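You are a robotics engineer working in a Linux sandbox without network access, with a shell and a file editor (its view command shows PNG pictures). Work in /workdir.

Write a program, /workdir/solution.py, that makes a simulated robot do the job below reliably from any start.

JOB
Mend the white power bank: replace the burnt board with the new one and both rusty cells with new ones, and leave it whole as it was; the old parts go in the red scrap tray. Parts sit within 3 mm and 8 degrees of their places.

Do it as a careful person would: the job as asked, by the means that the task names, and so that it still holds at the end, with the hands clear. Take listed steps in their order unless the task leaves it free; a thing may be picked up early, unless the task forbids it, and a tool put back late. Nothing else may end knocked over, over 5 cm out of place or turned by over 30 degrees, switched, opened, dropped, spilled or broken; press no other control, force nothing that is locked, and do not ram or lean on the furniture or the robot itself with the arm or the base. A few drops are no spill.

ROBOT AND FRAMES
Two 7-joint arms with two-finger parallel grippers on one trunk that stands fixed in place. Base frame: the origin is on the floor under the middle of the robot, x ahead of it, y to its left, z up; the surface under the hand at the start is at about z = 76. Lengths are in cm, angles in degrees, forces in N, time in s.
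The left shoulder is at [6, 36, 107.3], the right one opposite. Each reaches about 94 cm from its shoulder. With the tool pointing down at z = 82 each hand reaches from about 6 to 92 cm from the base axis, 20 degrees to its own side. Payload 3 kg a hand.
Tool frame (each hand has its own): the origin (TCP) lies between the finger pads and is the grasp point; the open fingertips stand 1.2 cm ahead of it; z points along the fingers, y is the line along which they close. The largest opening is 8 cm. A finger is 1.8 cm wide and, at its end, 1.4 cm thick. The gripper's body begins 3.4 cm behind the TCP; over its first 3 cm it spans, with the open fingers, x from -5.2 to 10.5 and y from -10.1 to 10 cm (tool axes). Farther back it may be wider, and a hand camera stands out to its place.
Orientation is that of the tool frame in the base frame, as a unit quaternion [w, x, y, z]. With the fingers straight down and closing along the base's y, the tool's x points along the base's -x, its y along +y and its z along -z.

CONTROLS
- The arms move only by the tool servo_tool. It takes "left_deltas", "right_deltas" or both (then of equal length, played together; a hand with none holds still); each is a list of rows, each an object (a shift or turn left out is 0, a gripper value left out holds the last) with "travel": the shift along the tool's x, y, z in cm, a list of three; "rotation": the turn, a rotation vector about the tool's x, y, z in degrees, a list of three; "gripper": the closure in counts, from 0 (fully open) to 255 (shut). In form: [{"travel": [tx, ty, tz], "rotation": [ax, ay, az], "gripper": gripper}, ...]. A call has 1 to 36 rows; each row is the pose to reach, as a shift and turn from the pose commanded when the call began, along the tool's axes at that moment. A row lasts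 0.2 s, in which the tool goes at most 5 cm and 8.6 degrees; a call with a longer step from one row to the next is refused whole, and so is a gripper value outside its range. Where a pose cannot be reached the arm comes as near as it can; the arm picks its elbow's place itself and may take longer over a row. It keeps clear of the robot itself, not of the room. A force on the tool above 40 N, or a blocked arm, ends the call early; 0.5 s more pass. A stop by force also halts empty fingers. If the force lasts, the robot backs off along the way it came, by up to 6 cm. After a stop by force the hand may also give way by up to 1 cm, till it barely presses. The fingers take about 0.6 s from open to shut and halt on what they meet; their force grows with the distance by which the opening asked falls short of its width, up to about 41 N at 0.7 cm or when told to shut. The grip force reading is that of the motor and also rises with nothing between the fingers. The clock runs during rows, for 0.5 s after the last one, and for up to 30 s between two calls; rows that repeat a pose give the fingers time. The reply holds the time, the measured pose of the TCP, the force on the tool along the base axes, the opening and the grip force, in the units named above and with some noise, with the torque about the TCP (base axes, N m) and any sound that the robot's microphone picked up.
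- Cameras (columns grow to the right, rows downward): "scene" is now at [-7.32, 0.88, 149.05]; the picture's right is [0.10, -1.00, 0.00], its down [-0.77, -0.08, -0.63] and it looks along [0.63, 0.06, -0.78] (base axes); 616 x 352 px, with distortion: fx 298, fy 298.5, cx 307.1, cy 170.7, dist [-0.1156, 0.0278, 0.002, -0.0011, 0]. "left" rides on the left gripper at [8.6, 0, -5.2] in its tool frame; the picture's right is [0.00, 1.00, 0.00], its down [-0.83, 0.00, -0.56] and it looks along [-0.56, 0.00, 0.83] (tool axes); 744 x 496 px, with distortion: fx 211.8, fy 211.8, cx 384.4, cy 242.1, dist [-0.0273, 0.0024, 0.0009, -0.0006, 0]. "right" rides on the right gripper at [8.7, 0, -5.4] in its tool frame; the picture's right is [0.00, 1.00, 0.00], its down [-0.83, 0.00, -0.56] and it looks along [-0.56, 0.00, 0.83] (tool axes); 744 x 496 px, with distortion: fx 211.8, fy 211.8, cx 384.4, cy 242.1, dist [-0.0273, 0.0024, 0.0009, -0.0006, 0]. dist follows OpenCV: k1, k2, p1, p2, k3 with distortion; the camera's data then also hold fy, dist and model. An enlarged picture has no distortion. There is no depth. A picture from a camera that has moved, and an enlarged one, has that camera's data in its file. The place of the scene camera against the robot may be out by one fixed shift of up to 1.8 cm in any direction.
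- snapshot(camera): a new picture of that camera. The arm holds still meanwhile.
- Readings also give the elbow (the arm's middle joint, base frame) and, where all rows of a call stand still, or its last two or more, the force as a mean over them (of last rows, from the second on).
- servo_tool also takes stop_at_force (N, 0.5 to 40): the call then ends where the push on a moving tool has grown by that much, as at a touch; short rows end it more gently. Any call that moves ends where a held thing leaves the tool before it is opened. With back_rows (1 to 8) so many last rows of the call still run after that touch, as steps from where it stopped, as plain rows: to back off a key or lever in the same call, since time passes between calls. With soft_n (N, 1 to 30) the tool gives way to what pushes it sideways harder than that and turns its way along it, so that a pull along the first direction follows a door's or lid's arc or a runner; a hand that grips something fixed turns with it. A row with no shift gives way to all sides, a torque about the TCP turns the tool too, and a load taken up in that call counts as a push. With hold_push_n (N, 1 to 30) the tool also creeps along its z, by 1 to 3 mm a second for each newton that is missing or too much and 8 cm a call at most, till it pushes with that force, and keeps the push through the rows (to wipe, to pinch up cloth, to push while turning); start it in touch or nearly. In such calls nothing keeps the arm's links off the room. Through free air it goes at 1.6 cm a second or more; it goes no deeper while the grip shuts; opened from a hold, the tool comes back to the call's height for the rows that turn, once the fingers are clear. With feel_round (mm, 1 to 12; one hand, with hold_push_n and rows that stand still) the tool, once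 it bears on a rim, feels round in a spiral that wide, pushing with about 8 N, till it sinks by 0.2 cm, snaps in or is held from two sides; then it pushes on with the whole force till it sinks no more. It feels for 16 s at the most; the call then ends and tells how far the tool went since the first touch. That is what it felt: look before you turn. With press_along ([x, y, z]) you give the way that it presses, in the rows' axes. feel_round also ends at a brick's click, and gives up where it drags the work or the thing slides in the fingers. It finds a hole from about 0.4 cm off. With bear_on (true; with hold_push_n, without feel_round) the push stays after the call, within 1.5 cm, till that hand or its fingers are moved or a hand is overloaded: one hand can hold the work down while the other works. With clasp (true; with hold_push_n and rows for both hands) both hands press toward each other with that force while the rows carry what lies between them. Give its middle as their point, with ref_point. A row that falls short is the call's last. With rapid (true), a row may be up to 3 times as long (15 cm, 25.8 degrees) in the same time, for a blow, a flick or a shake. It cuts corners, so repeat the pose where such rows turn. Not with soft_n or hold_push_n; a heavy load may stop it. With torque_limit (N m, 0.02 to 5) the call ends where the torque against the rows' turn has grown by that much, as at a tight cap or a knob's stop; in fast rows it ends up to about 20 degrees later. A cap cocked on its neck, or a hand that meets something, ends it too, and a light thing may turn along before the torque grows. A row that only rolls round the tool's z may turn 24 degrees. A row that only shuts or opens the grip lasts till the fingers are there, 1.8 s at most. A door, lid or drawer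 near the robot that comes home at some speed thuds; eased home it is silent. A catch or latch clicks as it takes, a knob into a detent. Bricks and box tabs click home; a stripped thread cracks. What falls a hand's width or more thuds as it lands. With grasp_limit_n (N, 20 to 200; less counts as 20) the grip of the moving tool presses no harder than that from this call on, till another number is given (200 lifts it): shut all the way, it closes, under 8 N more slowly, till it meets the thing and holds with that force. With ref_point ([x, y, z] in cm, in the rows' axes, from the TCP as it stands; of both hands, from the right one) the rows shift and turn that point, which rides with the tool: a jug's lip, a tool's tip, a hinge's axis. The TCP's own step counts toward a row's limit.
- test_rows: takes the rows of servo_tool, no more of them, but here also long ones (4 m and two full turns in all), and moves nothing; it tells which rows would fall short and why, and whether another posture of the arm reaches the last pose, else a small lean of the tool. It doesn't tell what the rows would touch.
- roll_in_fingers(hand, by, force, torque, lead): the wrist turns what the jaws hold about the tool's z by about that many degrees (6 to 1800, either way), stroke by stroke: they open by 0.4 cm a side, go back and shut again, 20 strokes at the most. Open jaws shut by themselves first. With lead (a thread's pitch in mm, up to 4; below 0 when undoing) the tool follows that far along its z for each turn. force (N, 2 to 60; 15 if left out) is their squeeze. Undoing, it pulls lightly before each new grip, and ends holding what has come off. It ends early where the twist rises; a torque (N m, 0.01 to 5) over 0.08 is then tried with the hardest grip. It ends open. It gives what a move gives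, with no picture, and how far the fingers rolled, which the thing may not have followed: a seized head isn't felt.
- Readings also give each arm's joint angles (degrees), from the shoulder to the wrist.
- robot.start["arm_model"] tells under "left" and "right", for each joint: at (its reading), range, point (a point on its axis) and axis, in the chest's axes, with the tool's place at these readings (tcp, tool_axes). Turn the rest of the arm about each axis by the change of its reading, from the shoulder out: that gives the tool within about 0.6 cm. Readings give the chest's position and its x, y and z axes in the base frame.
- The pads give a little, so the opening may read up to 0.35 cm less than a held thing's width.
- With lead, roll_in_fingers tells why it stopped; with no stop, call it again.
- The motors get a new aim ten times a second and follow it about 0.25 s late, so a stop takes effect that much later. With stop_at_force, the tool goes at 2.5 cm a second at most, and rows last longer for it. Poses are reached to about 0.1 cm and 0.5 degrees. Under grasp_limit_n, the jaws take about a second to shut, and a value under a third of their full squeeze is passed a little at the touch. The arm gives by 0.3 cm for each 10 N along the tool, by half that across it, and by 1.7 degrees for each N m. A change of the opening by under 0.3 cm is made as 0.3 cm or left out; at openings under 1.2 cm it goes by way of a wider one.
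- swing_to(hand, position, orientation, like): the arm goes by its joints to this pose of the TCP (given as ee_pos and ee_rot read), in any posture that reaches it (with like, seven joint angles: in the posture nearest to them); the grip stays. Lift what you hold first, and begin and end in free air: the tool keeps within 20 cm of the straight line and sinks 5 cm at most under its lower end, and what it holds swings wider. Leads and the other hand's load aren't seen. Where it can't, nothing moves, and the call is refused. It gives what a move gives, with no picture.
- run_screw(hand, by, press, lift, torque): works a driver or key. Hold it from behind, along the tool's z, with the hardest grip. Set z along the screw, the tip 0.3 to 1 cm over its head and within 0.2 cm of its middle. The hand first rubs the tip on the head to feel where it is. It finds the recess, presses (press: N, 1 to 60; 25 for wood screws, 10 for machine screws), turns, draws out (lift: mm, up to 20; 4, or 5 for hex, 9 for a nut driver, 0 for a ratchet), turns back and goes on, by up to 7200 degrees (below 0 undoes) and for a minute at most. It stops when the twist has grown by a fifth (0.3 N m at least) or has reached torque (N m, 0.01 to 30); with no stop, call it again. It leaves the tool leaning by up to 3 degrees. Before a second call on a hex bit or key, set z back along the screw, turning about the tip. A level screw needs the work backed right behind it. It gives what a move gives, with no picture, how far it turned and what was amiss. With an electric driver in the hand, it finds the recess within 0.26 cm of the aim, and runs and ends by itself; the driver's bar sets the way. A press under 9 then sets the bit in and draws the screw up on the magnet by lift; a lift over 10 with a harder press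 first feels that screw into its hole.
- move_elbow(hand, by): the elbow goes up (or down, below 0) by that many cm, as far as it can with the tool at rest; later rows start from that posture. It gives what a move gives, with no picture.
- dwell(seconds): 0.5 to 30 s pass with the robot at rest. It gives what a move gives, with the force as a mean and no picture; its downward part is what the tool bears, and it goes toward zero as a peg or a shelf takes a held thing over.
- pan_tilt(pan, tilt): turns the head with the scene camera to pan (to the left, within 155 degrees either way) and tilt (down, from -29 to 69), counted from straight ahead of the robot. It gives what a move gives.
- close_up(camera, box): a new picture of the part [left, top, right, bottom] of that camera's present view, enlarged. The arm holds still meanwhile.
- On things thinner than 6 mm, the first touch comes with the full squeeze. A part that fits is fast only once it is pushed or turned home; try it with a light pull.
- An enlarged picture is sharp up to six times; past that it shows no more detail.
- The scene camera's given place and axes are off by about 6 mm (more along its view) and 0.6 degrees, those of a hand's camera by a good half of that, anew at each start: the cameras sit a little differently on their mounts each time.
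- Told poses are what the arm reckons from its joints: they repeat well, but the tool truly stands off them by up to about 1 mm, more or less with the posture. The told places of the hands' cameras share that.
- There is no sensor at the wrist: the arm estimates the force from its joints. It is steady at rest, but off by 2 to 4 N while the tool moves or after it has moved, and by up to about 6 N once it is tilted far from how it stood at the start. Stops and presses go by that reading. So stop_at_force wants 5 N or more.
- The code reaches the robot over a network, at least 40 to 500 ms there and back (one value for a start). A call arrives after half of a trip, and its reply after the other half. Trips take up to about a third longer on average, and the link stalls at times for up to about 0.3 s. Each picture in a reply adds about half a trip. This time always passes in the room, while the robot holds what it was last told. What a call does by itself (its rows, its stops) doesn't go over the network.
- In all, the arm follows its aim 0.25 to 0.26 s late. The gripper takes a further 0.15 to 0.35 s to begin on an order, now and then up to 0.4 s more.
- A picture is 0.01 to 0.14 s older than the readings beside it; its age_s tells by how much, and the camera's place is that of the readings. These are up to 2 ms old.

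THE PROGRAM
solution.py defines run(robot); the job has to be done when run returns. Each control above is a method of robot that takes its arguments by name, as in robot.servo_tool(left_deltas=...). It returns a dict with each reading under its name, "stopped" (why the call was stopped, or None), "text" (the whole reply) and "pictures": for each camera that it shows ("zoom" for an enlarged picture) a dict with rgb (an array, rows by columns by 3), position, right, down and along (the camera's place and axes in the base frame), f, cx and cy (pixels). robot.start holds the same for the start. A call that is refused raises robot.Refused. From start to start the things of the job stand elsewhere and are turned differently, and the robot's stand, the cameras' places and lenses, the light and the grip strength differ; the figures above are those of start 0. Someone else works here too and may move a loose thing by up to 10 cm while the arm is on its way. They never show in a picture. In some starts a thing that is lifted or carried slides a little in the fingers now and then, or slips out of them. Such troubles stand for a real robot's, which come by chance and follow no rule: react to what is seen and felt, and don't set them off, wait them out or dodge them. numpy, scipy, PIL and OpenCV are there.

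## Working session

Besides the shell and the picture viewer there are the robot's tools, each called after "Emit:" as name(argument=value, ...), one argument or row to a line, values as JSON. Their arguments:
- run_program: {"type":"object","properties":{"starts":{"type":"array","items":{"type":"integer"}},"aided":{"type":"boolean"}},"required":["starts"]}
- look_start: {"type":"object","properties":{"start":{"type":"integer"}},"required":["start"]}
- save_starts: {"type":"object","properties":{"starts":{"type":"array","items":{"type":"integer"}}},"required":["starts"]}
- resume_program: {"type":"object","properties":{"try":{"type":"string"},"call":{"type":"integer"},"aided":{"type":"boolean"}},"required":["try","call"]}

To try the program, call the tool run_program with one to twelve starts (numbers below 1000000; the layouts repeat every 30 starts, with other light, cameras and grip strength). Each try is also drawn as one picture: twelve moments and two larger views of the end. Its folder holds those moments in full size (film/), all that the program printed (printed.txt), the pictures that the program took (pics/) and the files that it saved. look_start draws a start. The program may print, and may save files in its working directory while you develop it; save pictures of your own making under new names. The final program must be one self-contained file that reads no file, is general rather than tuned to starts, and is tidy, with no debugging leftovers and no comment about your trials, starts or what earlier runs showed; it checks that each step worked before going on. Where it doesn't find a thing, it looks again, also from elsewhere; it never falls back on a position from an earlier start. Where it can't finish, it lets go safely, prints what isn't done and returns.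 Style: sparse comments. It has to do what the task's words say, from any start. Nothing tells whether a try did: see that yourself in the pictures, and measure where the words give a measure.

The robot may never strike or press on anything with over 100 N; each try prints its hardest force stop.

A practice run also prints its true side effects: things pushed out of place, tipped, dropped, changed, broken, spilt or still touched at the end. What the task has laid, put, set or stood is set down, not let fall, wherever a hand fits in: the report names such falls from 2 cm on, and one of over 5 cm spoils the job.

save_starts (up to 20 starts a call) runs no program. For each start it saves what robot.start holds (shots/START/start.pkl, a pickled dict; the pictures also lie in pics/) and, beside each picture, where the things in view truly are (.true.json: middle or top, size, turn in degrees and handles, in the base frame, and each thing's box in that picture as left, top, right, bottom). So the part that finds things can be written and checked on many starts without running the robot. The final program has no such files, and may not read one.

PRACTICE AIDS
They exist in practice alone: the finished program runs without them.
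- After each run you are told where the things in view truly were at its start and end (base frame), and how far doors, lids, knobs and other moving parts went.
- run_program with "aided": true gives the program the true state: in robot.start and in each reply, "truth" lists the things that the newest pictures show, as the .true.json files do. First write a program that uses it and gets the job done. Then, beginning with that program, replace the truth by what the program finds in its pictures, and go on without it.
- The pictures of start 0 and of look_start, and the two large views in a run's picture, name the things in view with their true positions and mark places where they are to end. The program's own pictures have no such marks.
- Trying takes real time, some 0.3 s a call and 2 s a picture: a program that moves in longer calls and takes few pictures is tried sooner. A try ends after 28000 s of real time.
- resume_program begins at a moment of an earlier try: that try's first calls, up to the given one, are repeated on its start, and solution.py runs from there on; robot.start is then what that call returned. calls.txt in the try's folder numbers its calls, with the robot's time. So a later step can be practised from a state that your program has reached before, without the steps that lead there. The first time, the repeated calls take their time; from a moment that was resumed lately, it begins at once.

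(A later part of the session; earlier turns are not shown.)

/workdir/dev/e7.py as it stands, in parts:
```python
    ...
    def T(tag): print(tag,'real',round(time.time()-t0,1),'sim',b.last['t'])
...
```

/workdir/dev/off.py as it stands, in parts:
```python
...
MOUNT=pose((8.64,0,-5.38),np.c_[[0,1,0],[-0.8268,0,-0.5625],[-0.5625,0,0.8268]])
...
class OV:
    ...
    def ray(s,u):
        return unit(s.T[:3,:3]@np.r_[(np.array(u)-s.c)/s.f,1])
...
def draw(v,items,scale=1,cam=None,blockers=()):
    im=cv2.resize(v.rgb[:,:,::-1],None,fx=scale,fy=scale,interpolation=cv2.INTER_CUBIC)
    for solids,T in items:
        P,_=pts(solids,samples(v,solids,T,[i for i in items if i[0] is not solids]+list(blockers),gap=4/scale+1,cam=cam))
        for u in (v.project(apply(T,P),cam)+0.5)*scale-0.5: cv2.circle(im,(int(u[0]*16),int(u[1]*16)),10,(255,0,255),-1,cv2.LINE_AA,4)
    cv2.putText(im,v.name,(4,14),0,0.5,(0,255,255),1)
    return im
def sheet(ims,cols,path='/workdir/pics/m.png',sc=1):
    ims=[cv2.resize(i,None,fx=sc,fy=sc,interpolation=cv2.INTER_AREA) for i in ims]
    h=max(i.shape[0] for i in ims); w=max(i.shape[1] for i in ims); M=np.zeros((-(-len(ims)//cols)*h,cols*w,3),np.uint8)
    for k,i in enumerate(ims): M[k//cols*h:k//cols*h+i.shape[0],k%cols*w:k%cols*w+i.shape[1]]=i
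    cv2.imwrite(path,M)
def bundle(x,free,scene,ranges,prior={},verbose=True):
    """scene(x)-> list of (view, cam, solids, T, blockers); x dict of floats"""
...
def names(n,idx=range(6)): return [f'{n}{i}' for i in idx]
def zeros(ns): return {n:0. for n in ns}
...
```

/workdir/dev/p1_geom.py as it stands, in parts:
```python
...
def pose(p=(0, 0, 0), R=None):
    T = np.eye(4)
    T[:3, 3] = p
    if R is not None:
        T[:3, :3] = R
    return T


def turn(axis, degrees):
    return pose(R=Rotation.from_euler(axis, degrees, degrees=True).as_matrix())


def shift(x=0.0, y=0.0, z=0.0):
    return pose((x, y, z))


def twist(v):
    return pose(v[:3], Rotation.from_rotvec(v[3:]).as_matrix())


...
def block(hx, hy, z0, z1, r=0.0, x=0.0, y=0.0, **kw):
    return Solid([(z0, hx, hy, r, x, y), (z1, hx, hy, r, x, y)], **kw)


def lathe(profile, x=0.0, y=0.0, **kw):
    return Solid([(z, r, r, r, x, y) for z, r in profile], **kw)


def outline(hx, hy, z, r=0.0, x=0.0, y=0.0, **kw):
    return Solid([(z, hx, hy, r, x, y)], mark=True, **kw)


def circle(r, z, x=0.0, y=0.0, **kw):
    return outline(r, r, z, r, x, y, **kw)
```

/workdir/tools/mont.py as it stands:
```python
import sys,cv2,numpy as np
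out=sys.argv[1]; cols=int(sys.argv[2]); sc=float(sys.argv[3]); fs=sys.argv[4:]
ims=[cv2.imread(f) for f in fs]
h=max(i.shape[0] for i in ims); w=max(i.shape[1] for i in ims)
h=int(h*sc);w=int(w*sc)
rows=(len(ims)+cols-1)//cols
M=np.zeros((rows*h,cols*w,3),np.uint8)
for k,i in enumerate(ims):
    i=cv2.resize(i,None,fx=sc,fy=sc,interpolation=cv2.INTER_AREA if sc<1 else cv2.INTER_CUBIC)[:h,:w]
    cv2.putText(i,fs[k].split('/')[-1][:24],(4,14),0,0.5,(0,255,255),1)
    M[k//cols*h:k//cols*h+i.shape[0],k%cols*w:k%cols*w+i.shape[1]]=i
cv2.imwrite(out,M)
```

View /workdir/pics/m1.png

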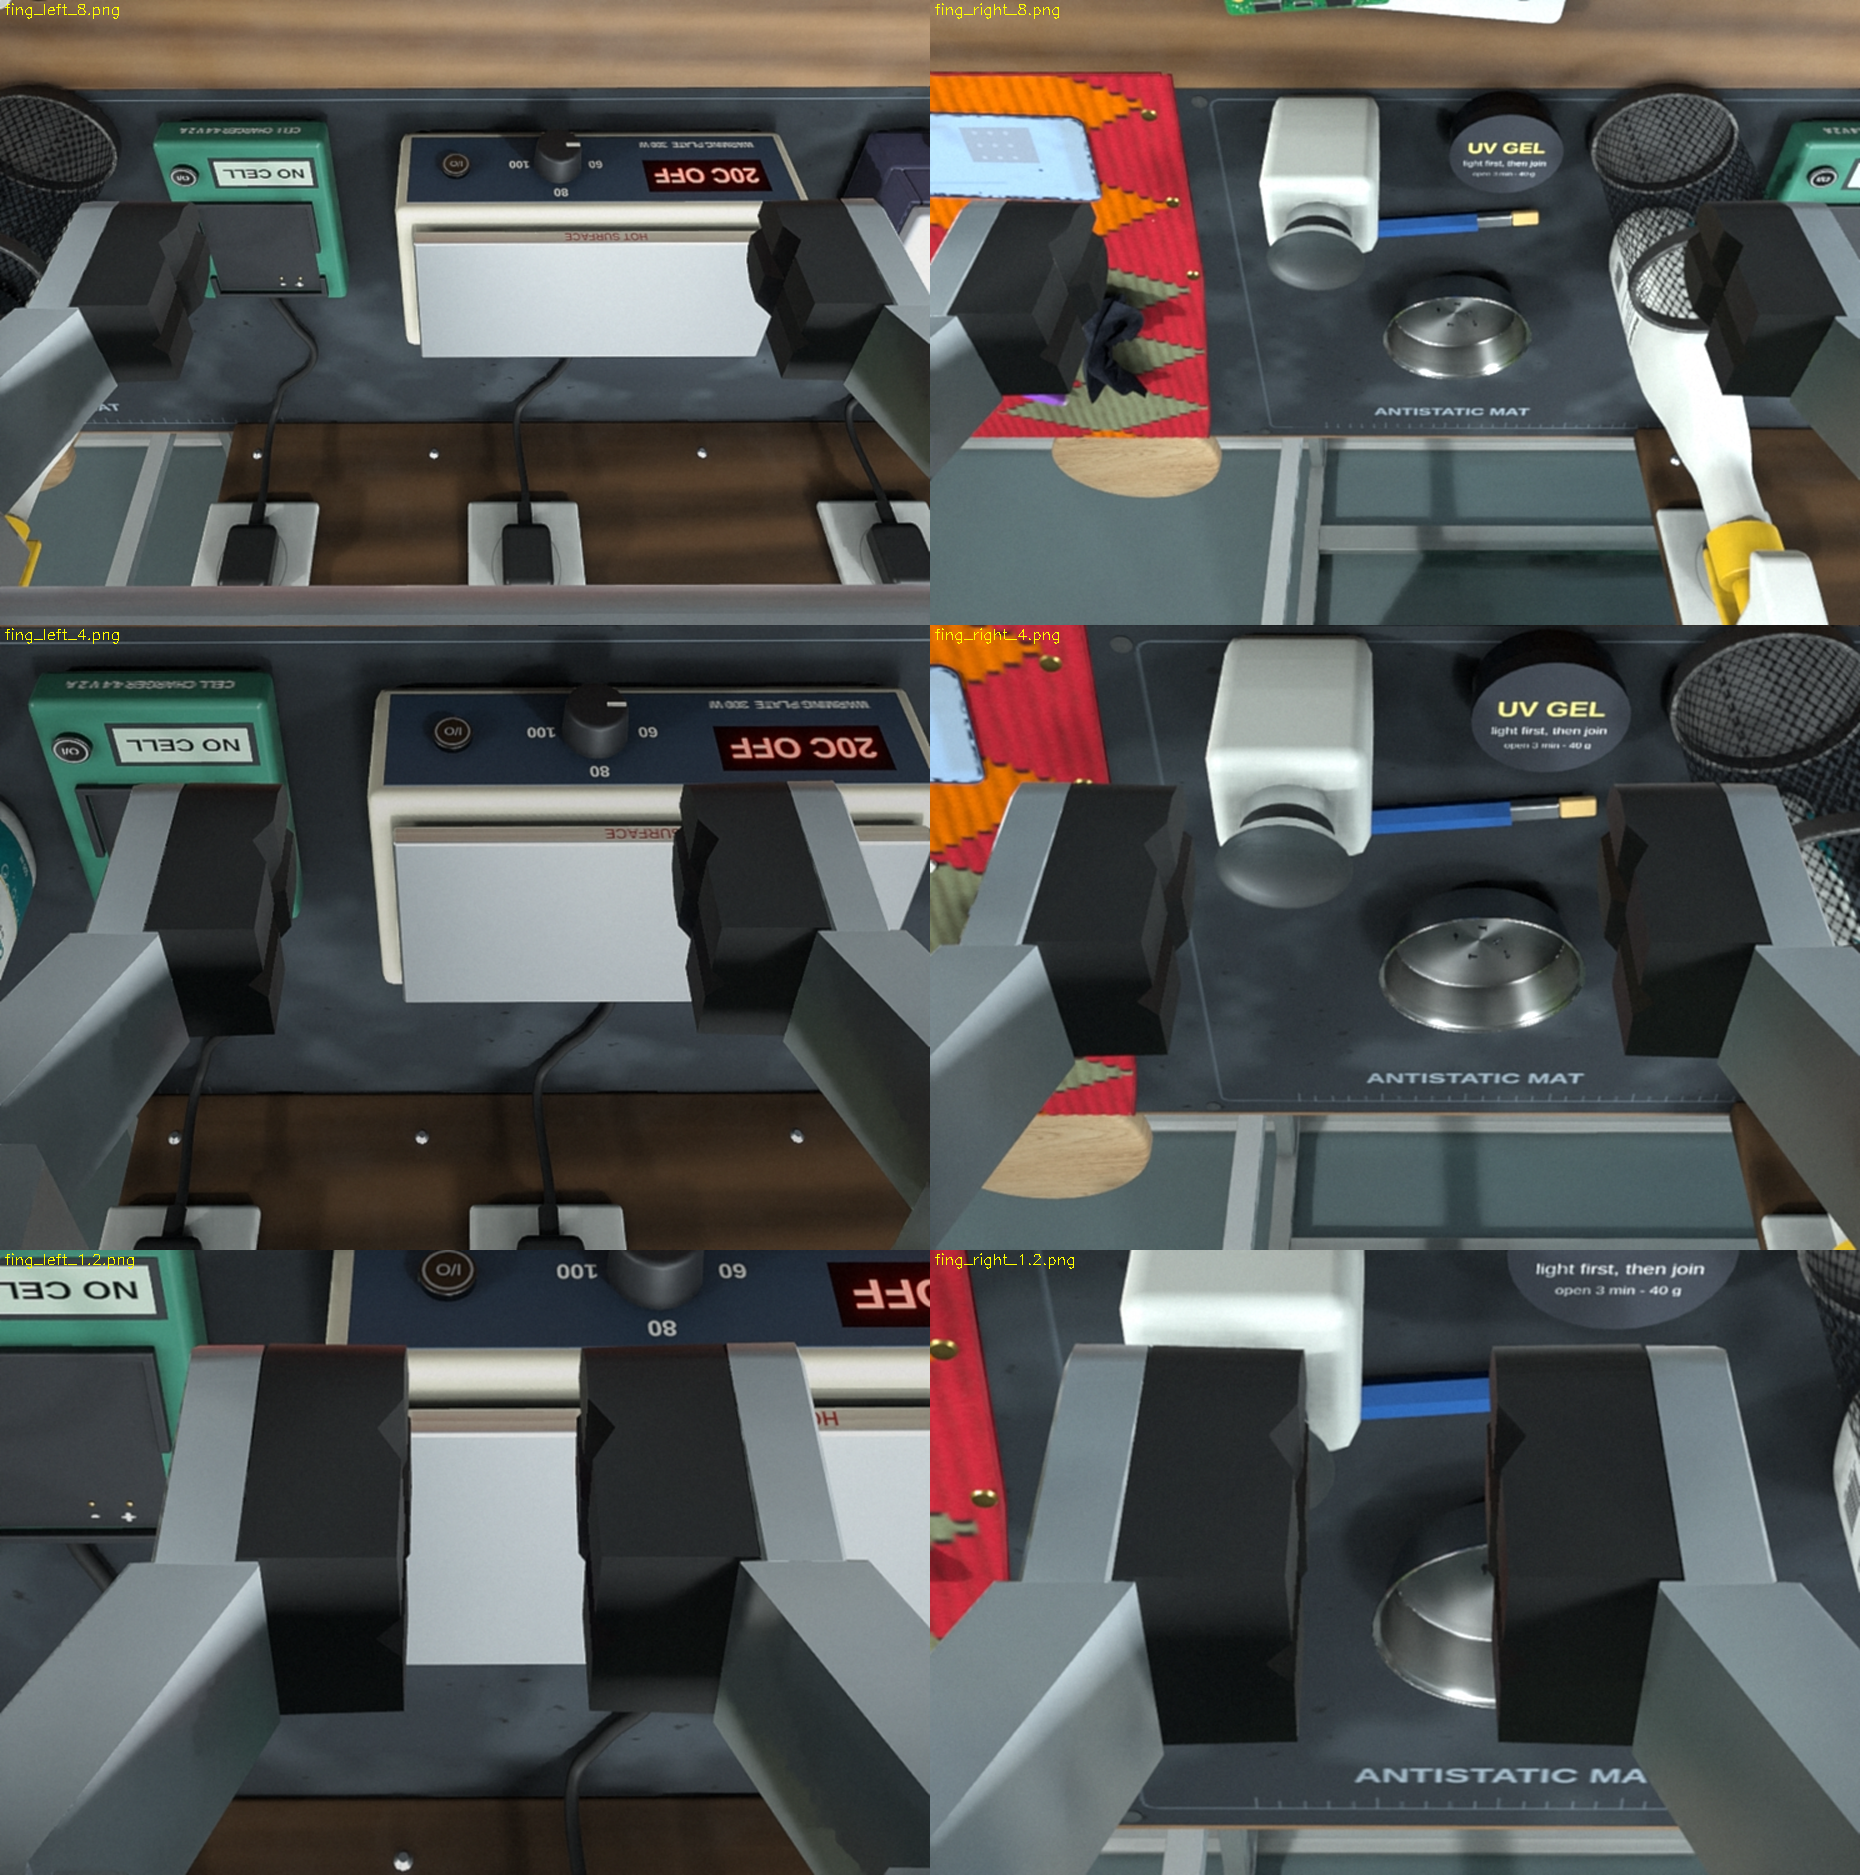

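```bash
cd /workdir; R=runs/012_start0; python3 tools/mont.py pics/m1.png 2 1.0 $R/base1.png $R/base2.png $R/base3.png $R/base4.png $R/shellR0.png $R/shellR5.png
```

```text
(no output)
```

View /workdir/pics/m1.png

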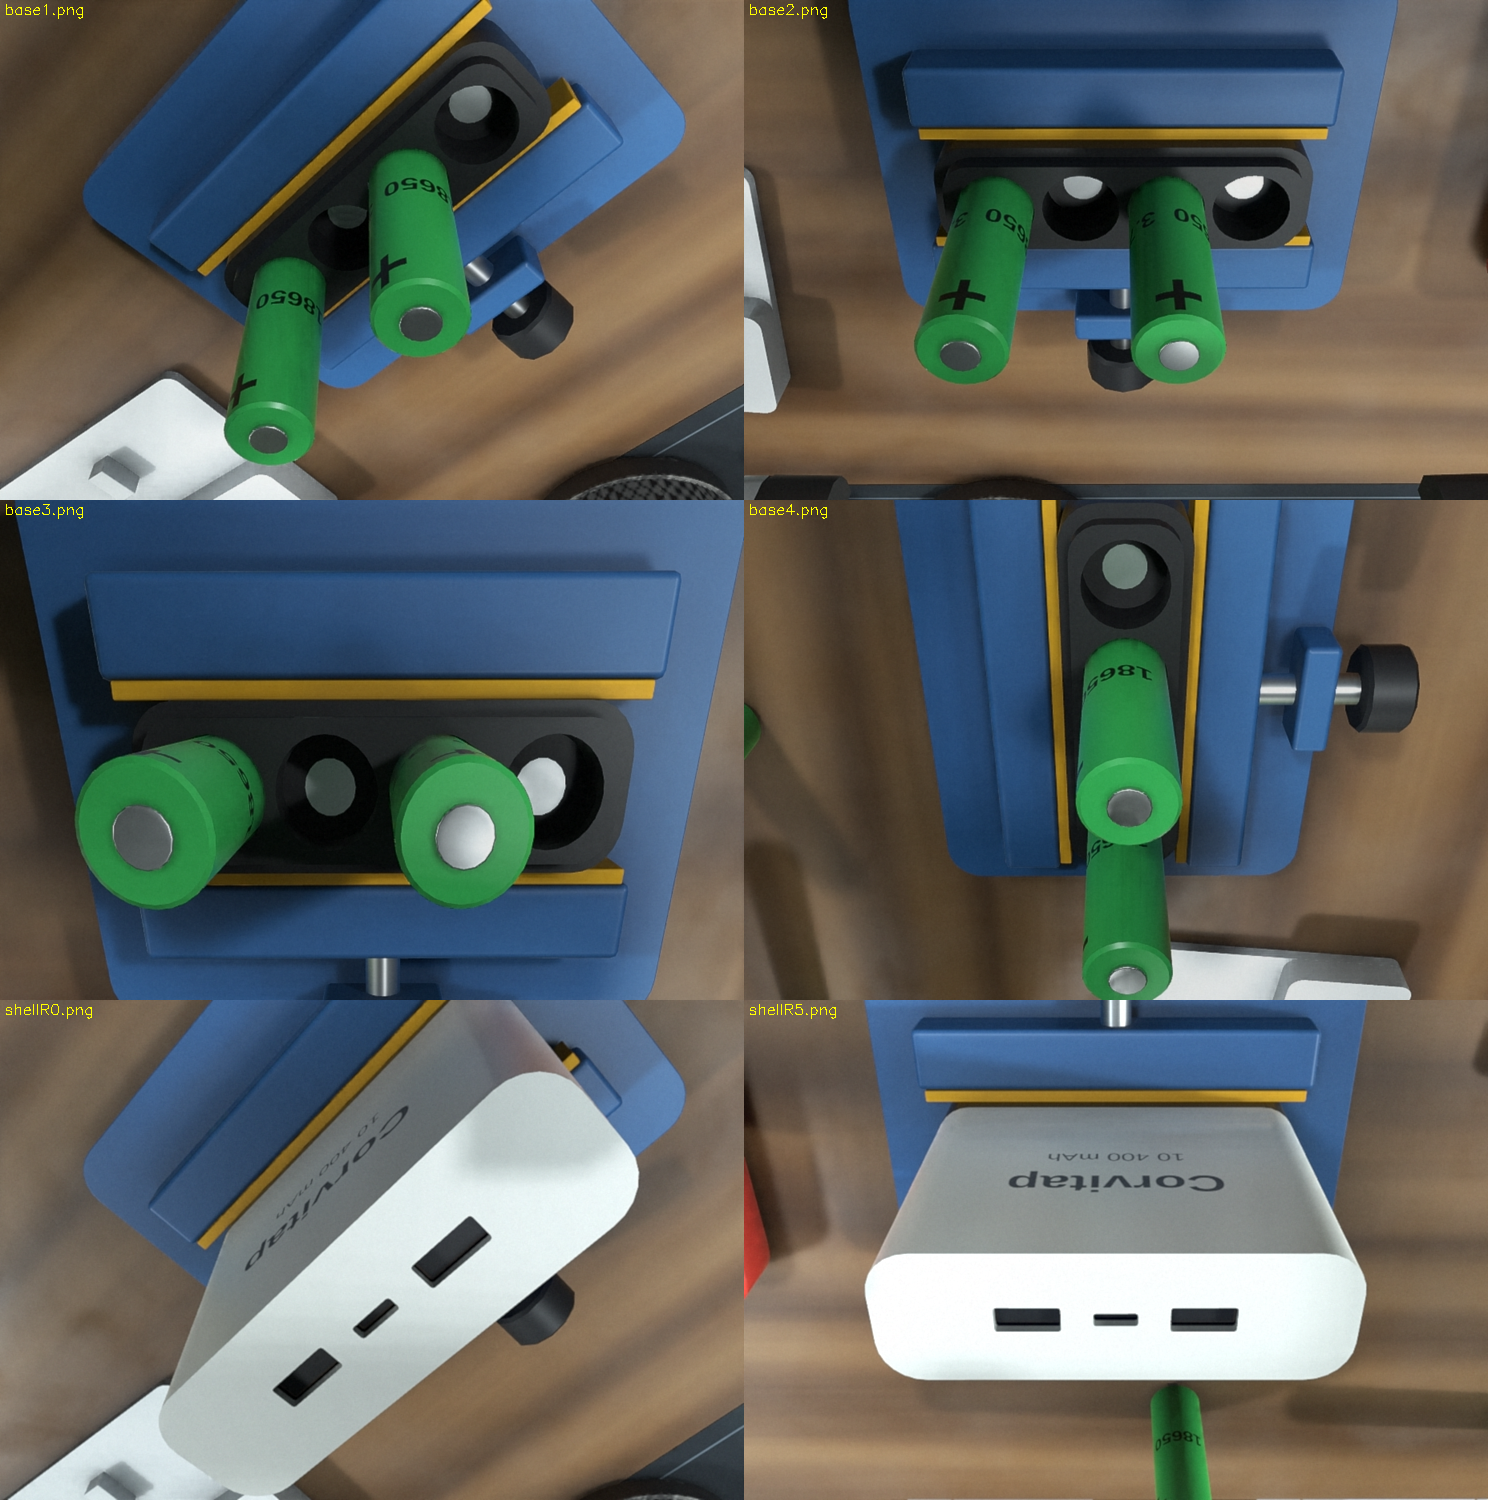

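```bash
cd /workdir; cat > dev/c4.py <<'EOF'
exec(open('/workdir/dev/off.py').read())
import pickle
R='/workdir/runs/012_start0/'
he=pickle.load(open('/workdir/dev/he.pkl','rb'))
def L(n):
    v=OV(R+n); Rt=v.told[:3,:3]@MOUNT[:3,:3].T
    v.tool=pose(v.tool[:3,3],Rt); v.told=v.tool@MOUNT
    v.T=shift(55,6,85)@twist(he['B'+v.hand])@shift(-55,-6,-85)@v.told@twist(he[v.hand]); return v
def tri(*obs):
    A=np.zeros((3,3)); b=np.zeros(3)
    for v,u in obs:
        r=v.ray(u); M=np.eye(3)-np.outer(r,r); A+=M; b+=M@v.T[:3,3]
    return np.linalg.solve(A,b)-[55,6,0]
def at(v,u,z):
    r=v.ray(u); o=v.T[:3,3]; return o+r*(z-o[2])/r[2]-[55,6,0]
if __name__=='__main__':
    b1,b2,b3,b4=[L(f'base{i}') for i in (1,2,3,4)]
    print('pad in -y',tri((b1,(206,276)),(b2,(175,139)),(b3,(113,199))))
    print('pad in +y',tri((b2,(583,139)),(b3,(653,197))))
    print('pad out',tri((b2,(175,129)),(b3,(111,181))))
    print('jaw out',tri((b1,(150,243)),(b2,(159,68)),(b3,(87,75))))
    print('back pad',tri((b1,(581,104)),(b2,(565,245)),(b3,(622,383))))
    print('back jaw',tri((b1,(622,142)),(b2,(564,288)),(b3,(617,456))))
    print('hole',tri((b1,(477,122)),(b2,(508,207)),(b3,(556,288)),(b4,(382,85))))
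    print('disc',tri((b1,(470,105)),(b4,(381,66)),(b3,(539,286))))
    print('top cell',tri((b1,(420,324)),(b2,(435,355)),(b3,(465,337)),(b4,(386,307))))
    print('top cell2',tri((b1,(268,439)),(b2,(216,354)),(b3,(142,337))))
    print('plate corner -y front',tri((b1,(82,203)),(b4,(205,368))),at(b1,(82,203),77),at(b4,(205,368),77),at(b2,(160,300),77),at(b2,(595,303),77))
    print('post',tri((b1,(543,278)),(b4,(594,140))),tri((b2,(331,338)),(b4,(582,250))))
    print('knob',tri((b2,(375,370)),(b4,(640,188)),(b1,(535,322))))
EOF
python3 dev/c4.py;  R=runs/012_start0; python3 tools/mont.py pics/m1.png 2 1.0 $R/board1.png $R/board3.png $R/spacer1.png $R/spacer3.png $R/nb1.png $R/nb2.png
```

```text
pad in -y [-1.445 -4.947 79.14 ]
pad in +y [-1.472  5.046 79.21 ]
pad out [-1.731 -4.915 79.175]
jaw out [-3.212 -5.069 79.139]
back pad [ 1.737  5.065 79.144]
back jaw [ 3.2    5.204 79.188]
hole [-0.042  3.24  80.082]
disc [ 0.018  3.165 78.781]
top cell [ 0.008  1.109 85.248]
top cell2 [-0.006 -3.09  85.231]
plate corner -y front [-5.    -5.639 78.633] [-4.811 -6.854 77.   ] [-5.448 -6.897 77.   ] [ 5.455 -6.899 77.   ] [ 5.598  7.002 77.   ]
post [ 4.984  1.466 79.132] [ 5.094 -1.331 79.201]
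knob [ 6.449  0.089 78.839]
```

View /workdir/pics/m1.png

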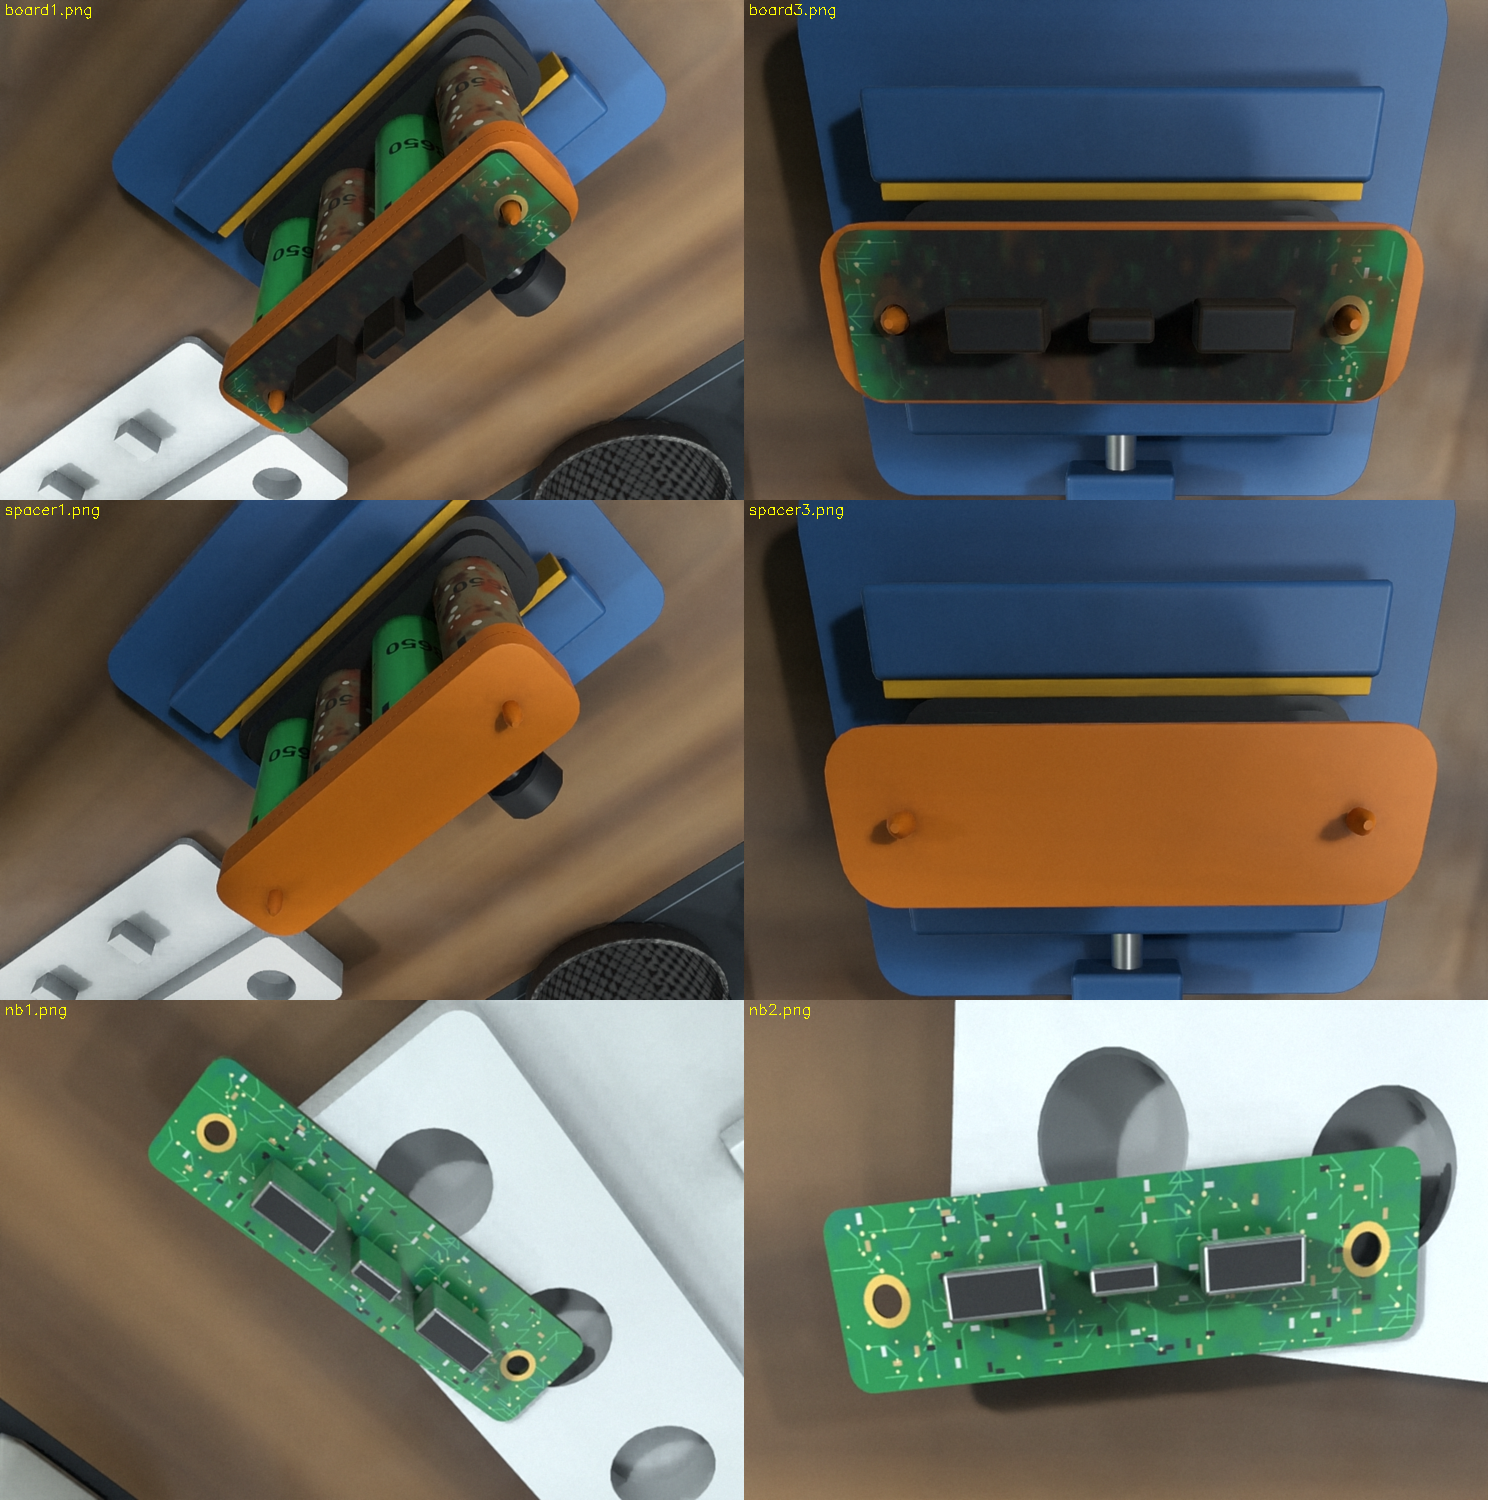

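```bash
cd /workdir; cat > dev/c5.py <<'EOF'
src=open('/workdir/dev/c4.py').read().split("if __name__")[0]; exec(src)
import functools
def vice(x): return [block(x['plx'],x['ply'],0,x['plz'],x['plr'])]+[block(x['jx'],(x['j1']-x['p1'])/2,x['plz'],x['jz'],0,0,s*(x['j1']+x['p1'])/2) for s in (-1,1)]+[block(x['px'],(x['p1']-x['p0'])/2,x['plz'],x['pz'],0,0,s*(x['p1']+x['p0'])/2) for s in (-1,1)]+[block(4.7,1.455,1.8,3.6,0.9,seen=False),block(x['bx'],x['by'],3.6,x['bz'],x['br'])]
def holes(x): return [circle(x['hr'],x['bz'],s*x['pitch']) for s in (-1.5,-.5,.5,1.5)]
def cell(x): return [lathe([(0,x['cr']),(x['ch']-x['cc'],x['cr']),(x['ch'],x['cr']-x['cc'])]),circle(x['cb'],x['cH'])]
def shell(x): return [block(4.7,x['b'],0,x['h'],x['r'])]+[outline(x['pa'],x['pb'],x['h'],0.05,s*x['ppx']) for s in (-1,1)]+[outline(x['qa'],x['qb'],x['h'],0.05)]
def spacer(x): return [block(x['sx'],x['sy'],x['s0'],x['s1'],x['sr'])]+[lathe([(x['s1'],x['gr']),(x['g1'],x['gr']),(x['g2'],x['gt'])],s*x['gx']) for s in (-1,1)]
def board(x): return [block(x['ox'],x['oy'],0,x['oz'],x['or'])]+[block(x['ua'],x['ub'],x['oz'],x['uz'],0,s*x['ux']) for s in (-1,1)]+[block(x['va'],x['vb'],x['oz'],x['vz'])]+[circle(x[r],x['oz'],s*x['gx']) for s in (-1,1) for r in ('r1','r2')]
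x=dict(plx=6.6,ply=5.2,plz=1.8,plr=0.9,jx=5.2,j1=3.25,p1=1.75,p0=1.455,jz=3.2,px=5.0,pz=3.2,bx=4.5,by=1.27,bz=4.1,br=0.7,hr=0.98,pitch=2.1,cr=0.9,ch=6.42,cc=0.08,cb=0.39,cH=6.5,
 b=1.455,h=7.7,r=0.905,pa=0.637,pb=0.266,ppx=1.7,qa=0.427,qb=0.137,sx=4.35,sy=1.2,s0=0,s1=0.9,sr=0.7,gr=0.17,g1=1.2,g2=1.5,gt=0.07,gx=3.2,ox=4,oy=1.1,oz=0.16,**{'or':0.3},ua=0.65,ub=0.28,uz=1.2,ux=1.7,va=0.43,vb=0.15,vz=1.2,r1=0.22,r2=0.34)
dims=list(x)
V={n:L(n) for n in [f'shell{h}{i}' for h in 'LR' for i in range(6)]+[f'{s}{i}' for s in ('board','spacer','cells','base') for i in range(5)]+['nb0','nb1','nb2','ce0','ce1','ce2','pspacer0','pspacer1']}
for h in ('left','right'):
    x.update(dict(zip(names(h),he[h]))); x.update(dict(zip(names('B'+h),he['B'+h])))
x['Bleft5']=0
for n in V: x.update(zeros(names('v'+n+'_',(0,1,2))))
objs=['sh','sp','sp2','nb','ce','psp','c0','c1','c2','c3','d0','d2']
for o in objs: x.update(zeros(names(o+'_')))
BK=shift(55,6,76)@turn('z',-90)
cache={}
def C(f,x):
    k=(f.__name__,tuple(x[d] for d in dims))
    if k not in cache:
        if len(cache)>400: cache.clear()
        cache[k]=f(x)
    return cache[k]
def scene(x):
    out=[]; O=lambda o:twist(vec(x,o+'_'))
    for n,v in V.items():
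        cam=shift(*vec(x,'v'+n+'_')[:3])@shift(55,6,85)@twist(vec(x,'B'+v.hand))@shift(-55,-6,-85)@v.told@twist(vec(x,v.hand))
        cells=[(C(cell,x),BK@shift(s*2.1,0,2.8)@O(f'c{i}')) for i,s in enumerate((1.5,.5,-.5,-1.5))]
        if n.startswith('shell'): it=[(C(vice,x),BK),(C(shell,x),BK@shift(z=3.6)@O('sh'))]; extra=[]
        elif n.startswith('board'): it=[(C(vice,x),BK),(C(spacer,x),BK@shift(z=8.9)@O('sp'))]; extra=cells+[(C(board,x),BK@shift(z=9.8))]
        elif n.startswith('spacer'): it=[(C(vice,x),BK),(C(spacer,x),BK@shift(z=8.9)@O('sp2'))]; extra=cells
        elif n.startswith('cells'): it=[(C(vice,x),BK)]+cells; extra=[]
        elif n.startswith('base'): it=[(C(vice,x)+C(holes,x),BK)]+[(C(cell,x),BK@shift(s*2.1,0,2.8)@O(f'd{i}')) for i,s in ((0,1.5),(2,-.5))]; extra=[]
        elif n.startswith('nb'): it=[(C(board,x),shift(63.1,-18.5,77.4)@turn('z',95)@O('nb'))]; extra=[]
        elif n.startswith('ce'): it=[(C(cell,x),shift(43,-9.4,76)@O('ce'))]; extra=[]
        elif n.startswith('psp'): it=[(C(spacer,x),shift(42,24,76)@turn('z',-90)@O('psp'))]; extra=[]
        for k,(s,T) in enumerate(it): out.append((v,cam,s,T,[j for m,j in enumerate(it) if m!=k]+extra))
    return out
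def show(ns):
    sc=scene(x); ims=[]
    for n in ns:
        its=[i for i in sc if i[0] is V[n]]; ims.append(draw(V[n],[(i[2],i[3]) for i in its],cam=its[0][1],blockers=its[0][4][len(its)-1:]))
    sheet(ims,2)
import os
if os.path.exists('/workdir/dev/dims.pkl'): x.update(pickle.load(open('/workdir/dev/dims.pkl','rb')))
if __name__=='__main__':
    show(['base1','base4','shellL1','spacer1','nb1','ce1'])
EOF
python3 dev/c5.py
```

```text
(no output)
```

View /workdir/pics/m.png

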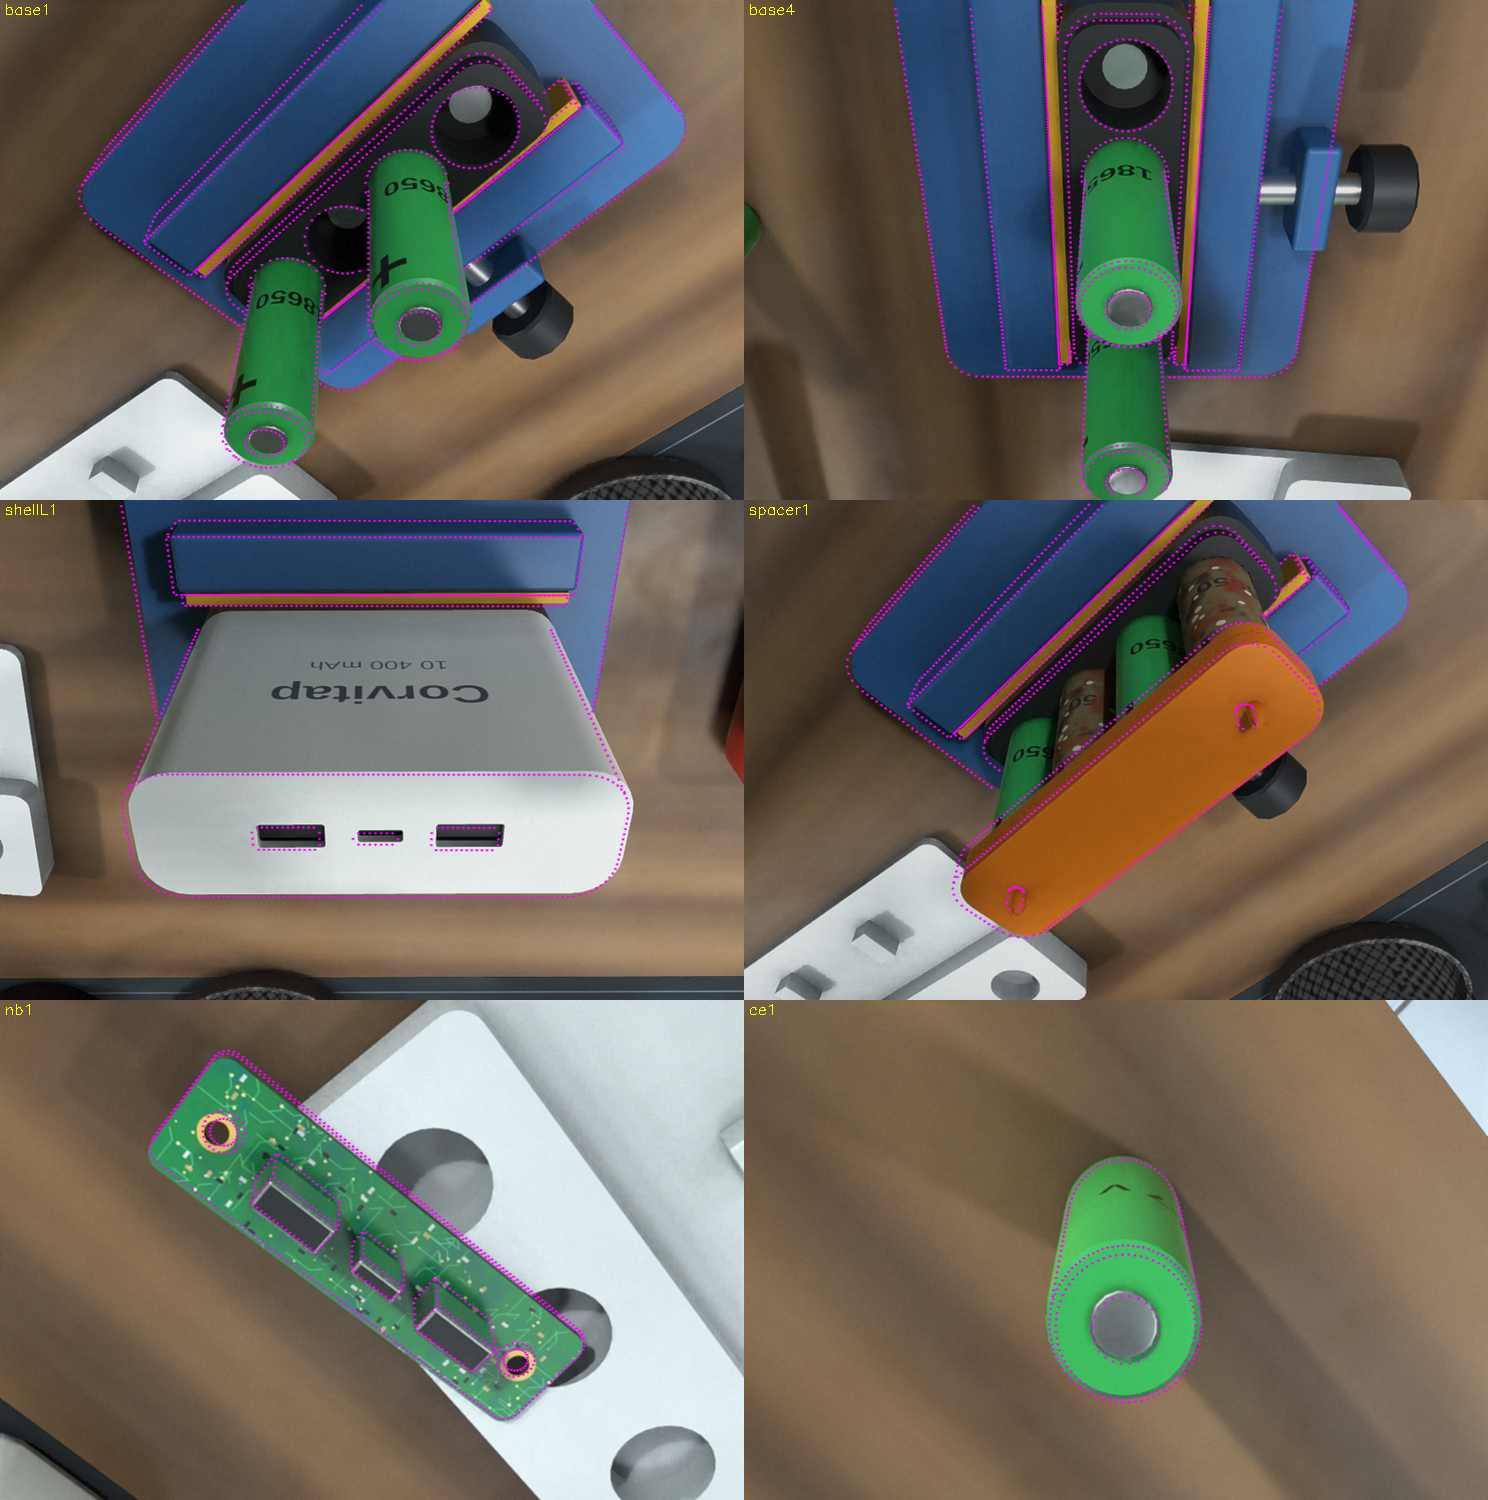

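```bash
cd /workdir; cat > dev/c6.py <<'EOF'
exec(open('/workdir/dev/c5.py').read().split("if __name__")[0].replace('src=','src0=').replace('exec(src)','exec(src0)') if False else '')
s=open('/workdir/dev/c5.py').read(); exec(s[:s.rindex("if __name__")])
pr={k:0.3 for k in dims}
pr.update({k:0.01 for k in x if k[0]=='v' and '_' in k})
pr.update({k:0.01 for k in x if k[-1] in '345' and k[:-1] in ('left','right','Bleft','Bright')})
po=[f'{o}_{i}' for o in objs for i in ((0,1,5) if o in('sh','nb','psp','sp','sp2') else (0,1))]
vs=[k for k in x if k[0]=='v' and '_' in k]
he_=names('left')+names('right')+names('Bleft',(0,1,5))+names('Bright',(0,1,5))
x=bundle(x,po+vs+['plx','ply','plr','bx','by','hr','sx','sr','gx'],scene,[8,6],{**pr,**{k:0.03 for k in vs}},verbose=False)
x=bundle(x,po+vs+he_+[d for d in dims if d not in('pitch','cc')],scene,[6,4,3,3],pr)
print({k:round(float(x[k]),3) for k in dims})
for k in ('left','right','Bleft','Bright'): print(k,vec(x,k)*[1,1,1,57.3,57.3,57.3])
for o in objs: print(o,vec(x,o+'_')*[1,1,1,57.3,57.3,57.3])
for n in V: print(n,vec(x,'v'+n+'_')[:3],end='; ')
pickle.dump(x,open('/workdir/dev/dims.pkl','wb'))
show(['base1','base4','shellL1','spacer1','nb1','ce1'])
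EOF
time python3 dev/c6.py
```

```text
med|r| per item [0.38 0.24 0.26 0.1  0.2  0.23 0.19 0.08 0.38 0.15 0.28 0.23 0.23 0.11 0.31 0.14 0.11 0.1  0.35 0.16 0.42 0.11 0.21 0.15 0.32 0.28 0.23 0.18 0.31 0.2  0.18 0.64 0.19 0.25 0.31 0.46 0.23 0.21 0.37
 0.22 0.28 0.35 0.28 0.28 0.17 0.26 0.17 0.14 0.34 0.23 0.32 0.37 0.22 0.4  0.31 0.43 0.22 0.21 0.41 0.28 0.32 0.36 0.21 0.32 0.13 0.47 0.58 0.6  0.69 0.14 0.55 0.23 0.2  0.36 0.28 0.22 0.3  0.29
 0.3  0.2  0.26 0.18 0.33 0.4  0.3  0.32 0.85 1.46 0.24 0.38 0.08 0.15]
{'plx': 6.573, 'ply': 5.173, 'plz': 1.82, 'plr': 0.989, 'jx': 5.153, 'j1': 3.266, 'p1': 1.745, 'p0': 1.453, 'jz': 3.167, 'px': 4.986, 'pz': 3.184, 'bx': 4.392, 'by': 1.199, 'bz': 4.096, 'br': 0.695, 'hr': 0.95, 'pitch': 2.1, 'cr': 0.919, 'ch': 6.393, 'cc': 0.08, 'cb': 0.391, 'cH': 6.479, 'b': 1.455, 'h': 7.687, 'r': 0.91, 'pa': 0.636, 'pb': 0.266, 'ppx': 1.697, 'qa': 0.425, 'qb': 0.136, 'sx': 4.334, 'sy': 1.181, 's0': -0.032, 's1': 0.861, 'sr': 0.702, 'gr': 0.166, 'g1': 1.22, 'g2': 1.484, 'gt': 0.083, 'gx': 3.237, 'ox': 4.002, 'oy': 1.103, 'oz': 0.136, 'or': 0.305, 'ua': 0.646, 'ub': 0.266, 'uz': 1.175, 'ux': 1.695, 'va': 0.431, 'vb': 0.137, 'vz': 1.171, 'r1': 0.256, 'r2': 0.345}
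left [-0.159 -0.464 -0.77  -0.214  0.102 -0.024]
right [ 0.003 -0.206 -0.024 -0.063 -0.058 -0.06 ]
Bleft [-0.01   0.043  0.     0.01   0.05  -0.243]
Bright [ 0.02  -0.029  0.    -0.041  0.028 -0.009]
sh [ 0.003  0.006  0.     0.     0.    -0.003]
sp [-0.021  0.004  0.     0.     0.    -0.014]
sp2 [-0.014  0.07   0.     0.     0.    -0.001]
nb [-0.01  -0.032  0.     0.     0.     0.217]
ce [-0.02  -0.059  0.     0.     0.     0.   ]
psp [-0.088  0.149  0.     0.     0.    -0.147]
c0 [-0.01  -0.002  0.     0.     0.     0.   ]
c1 [ 0.    -0.001  0.     0.     0.     0.   ]
c2 [ 0.007 -0.002  0.     0.     0.     0.   ]
c3 [0.014 0.001 0.    0.    0.    0.   ]
d0 [-0.012 -0.     0.     0.     0.     0.   ]
d2 [-0.002 -0.001  0.     0.     0.     0.   ]
shellL0 [0.002 0.012 0.01 ]; shellL1 [ 0.037 -0.069  0.037]; shellL2 [0.005 0.017 0.028]; shellL3 [-0.003  0.004  0.014]; shellL4 [ 0.004 -0.004  0.006]; shellL5 [0.022 0.016 0.001]; shellR0 [0.013 0.013 0.026]; shellR1 [-0.006  0.007  0.02 ]; shellR2 [-0.001 -0.024  0.026]; shellR3 [0.011 0.017 0.011]; shellR4 [-0.003  0.007  0.006]; shellR5 [-0.004 -0.     0.031]; board0 [ 0.037 -0.002  0.005]; board1 [-0.01  -0.061  0.012]; board2 [ 0.065 -0.052  0.04 ]; board3 [ 0.04   0.013 -0.003]; board4 [-0.001 -0.023  0.018]; spacer0 [-0.069  0.007  0.008]; spacer1 [-0.015 -0.053  0.016]; spacer2 [ 0.031 -0.05   0.029]; spacer3 [ 0.088 -0.007  0.006]; spacer4 [-0.108 -0.     0.009]; cells0 [ 0.004 -0.006 -0.002]; cells1 [-0.013 -0.055  0.013]; cells2 [ 0.019 -0.038  0.002]; cells3 [ 0.047 -0.012  0.019]; cells4 [-0.027  0.041 -0.035]; base0 [ 0.073 -0.024 -0.   ]; base1 [ 0.017 -0.052  0.02 ]; base2 [ 0.002 -0.048  0.003]; base3 [-0.003 -0.007  0.01 ]; base4 [-0.001 -0.015  0.008]; nb0 [ 0.023 -0.009 -0.001]; nb1 [-0.023 -0.013 -0.008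]; nb2 [0.    0.022 0.011]; ce0 [0.027 0.    0.013]; ce1 [ 0.005 -0.003 -0.009]; ce2 [-0.033  0.003  0.   ]; pspacer0 [ 0.006 -0.003  0.006]; pspacer1 [-0.006  0.003  0.003]; 
real	0m44.434s
user	0m45.396s
sys	0m3.847s
```

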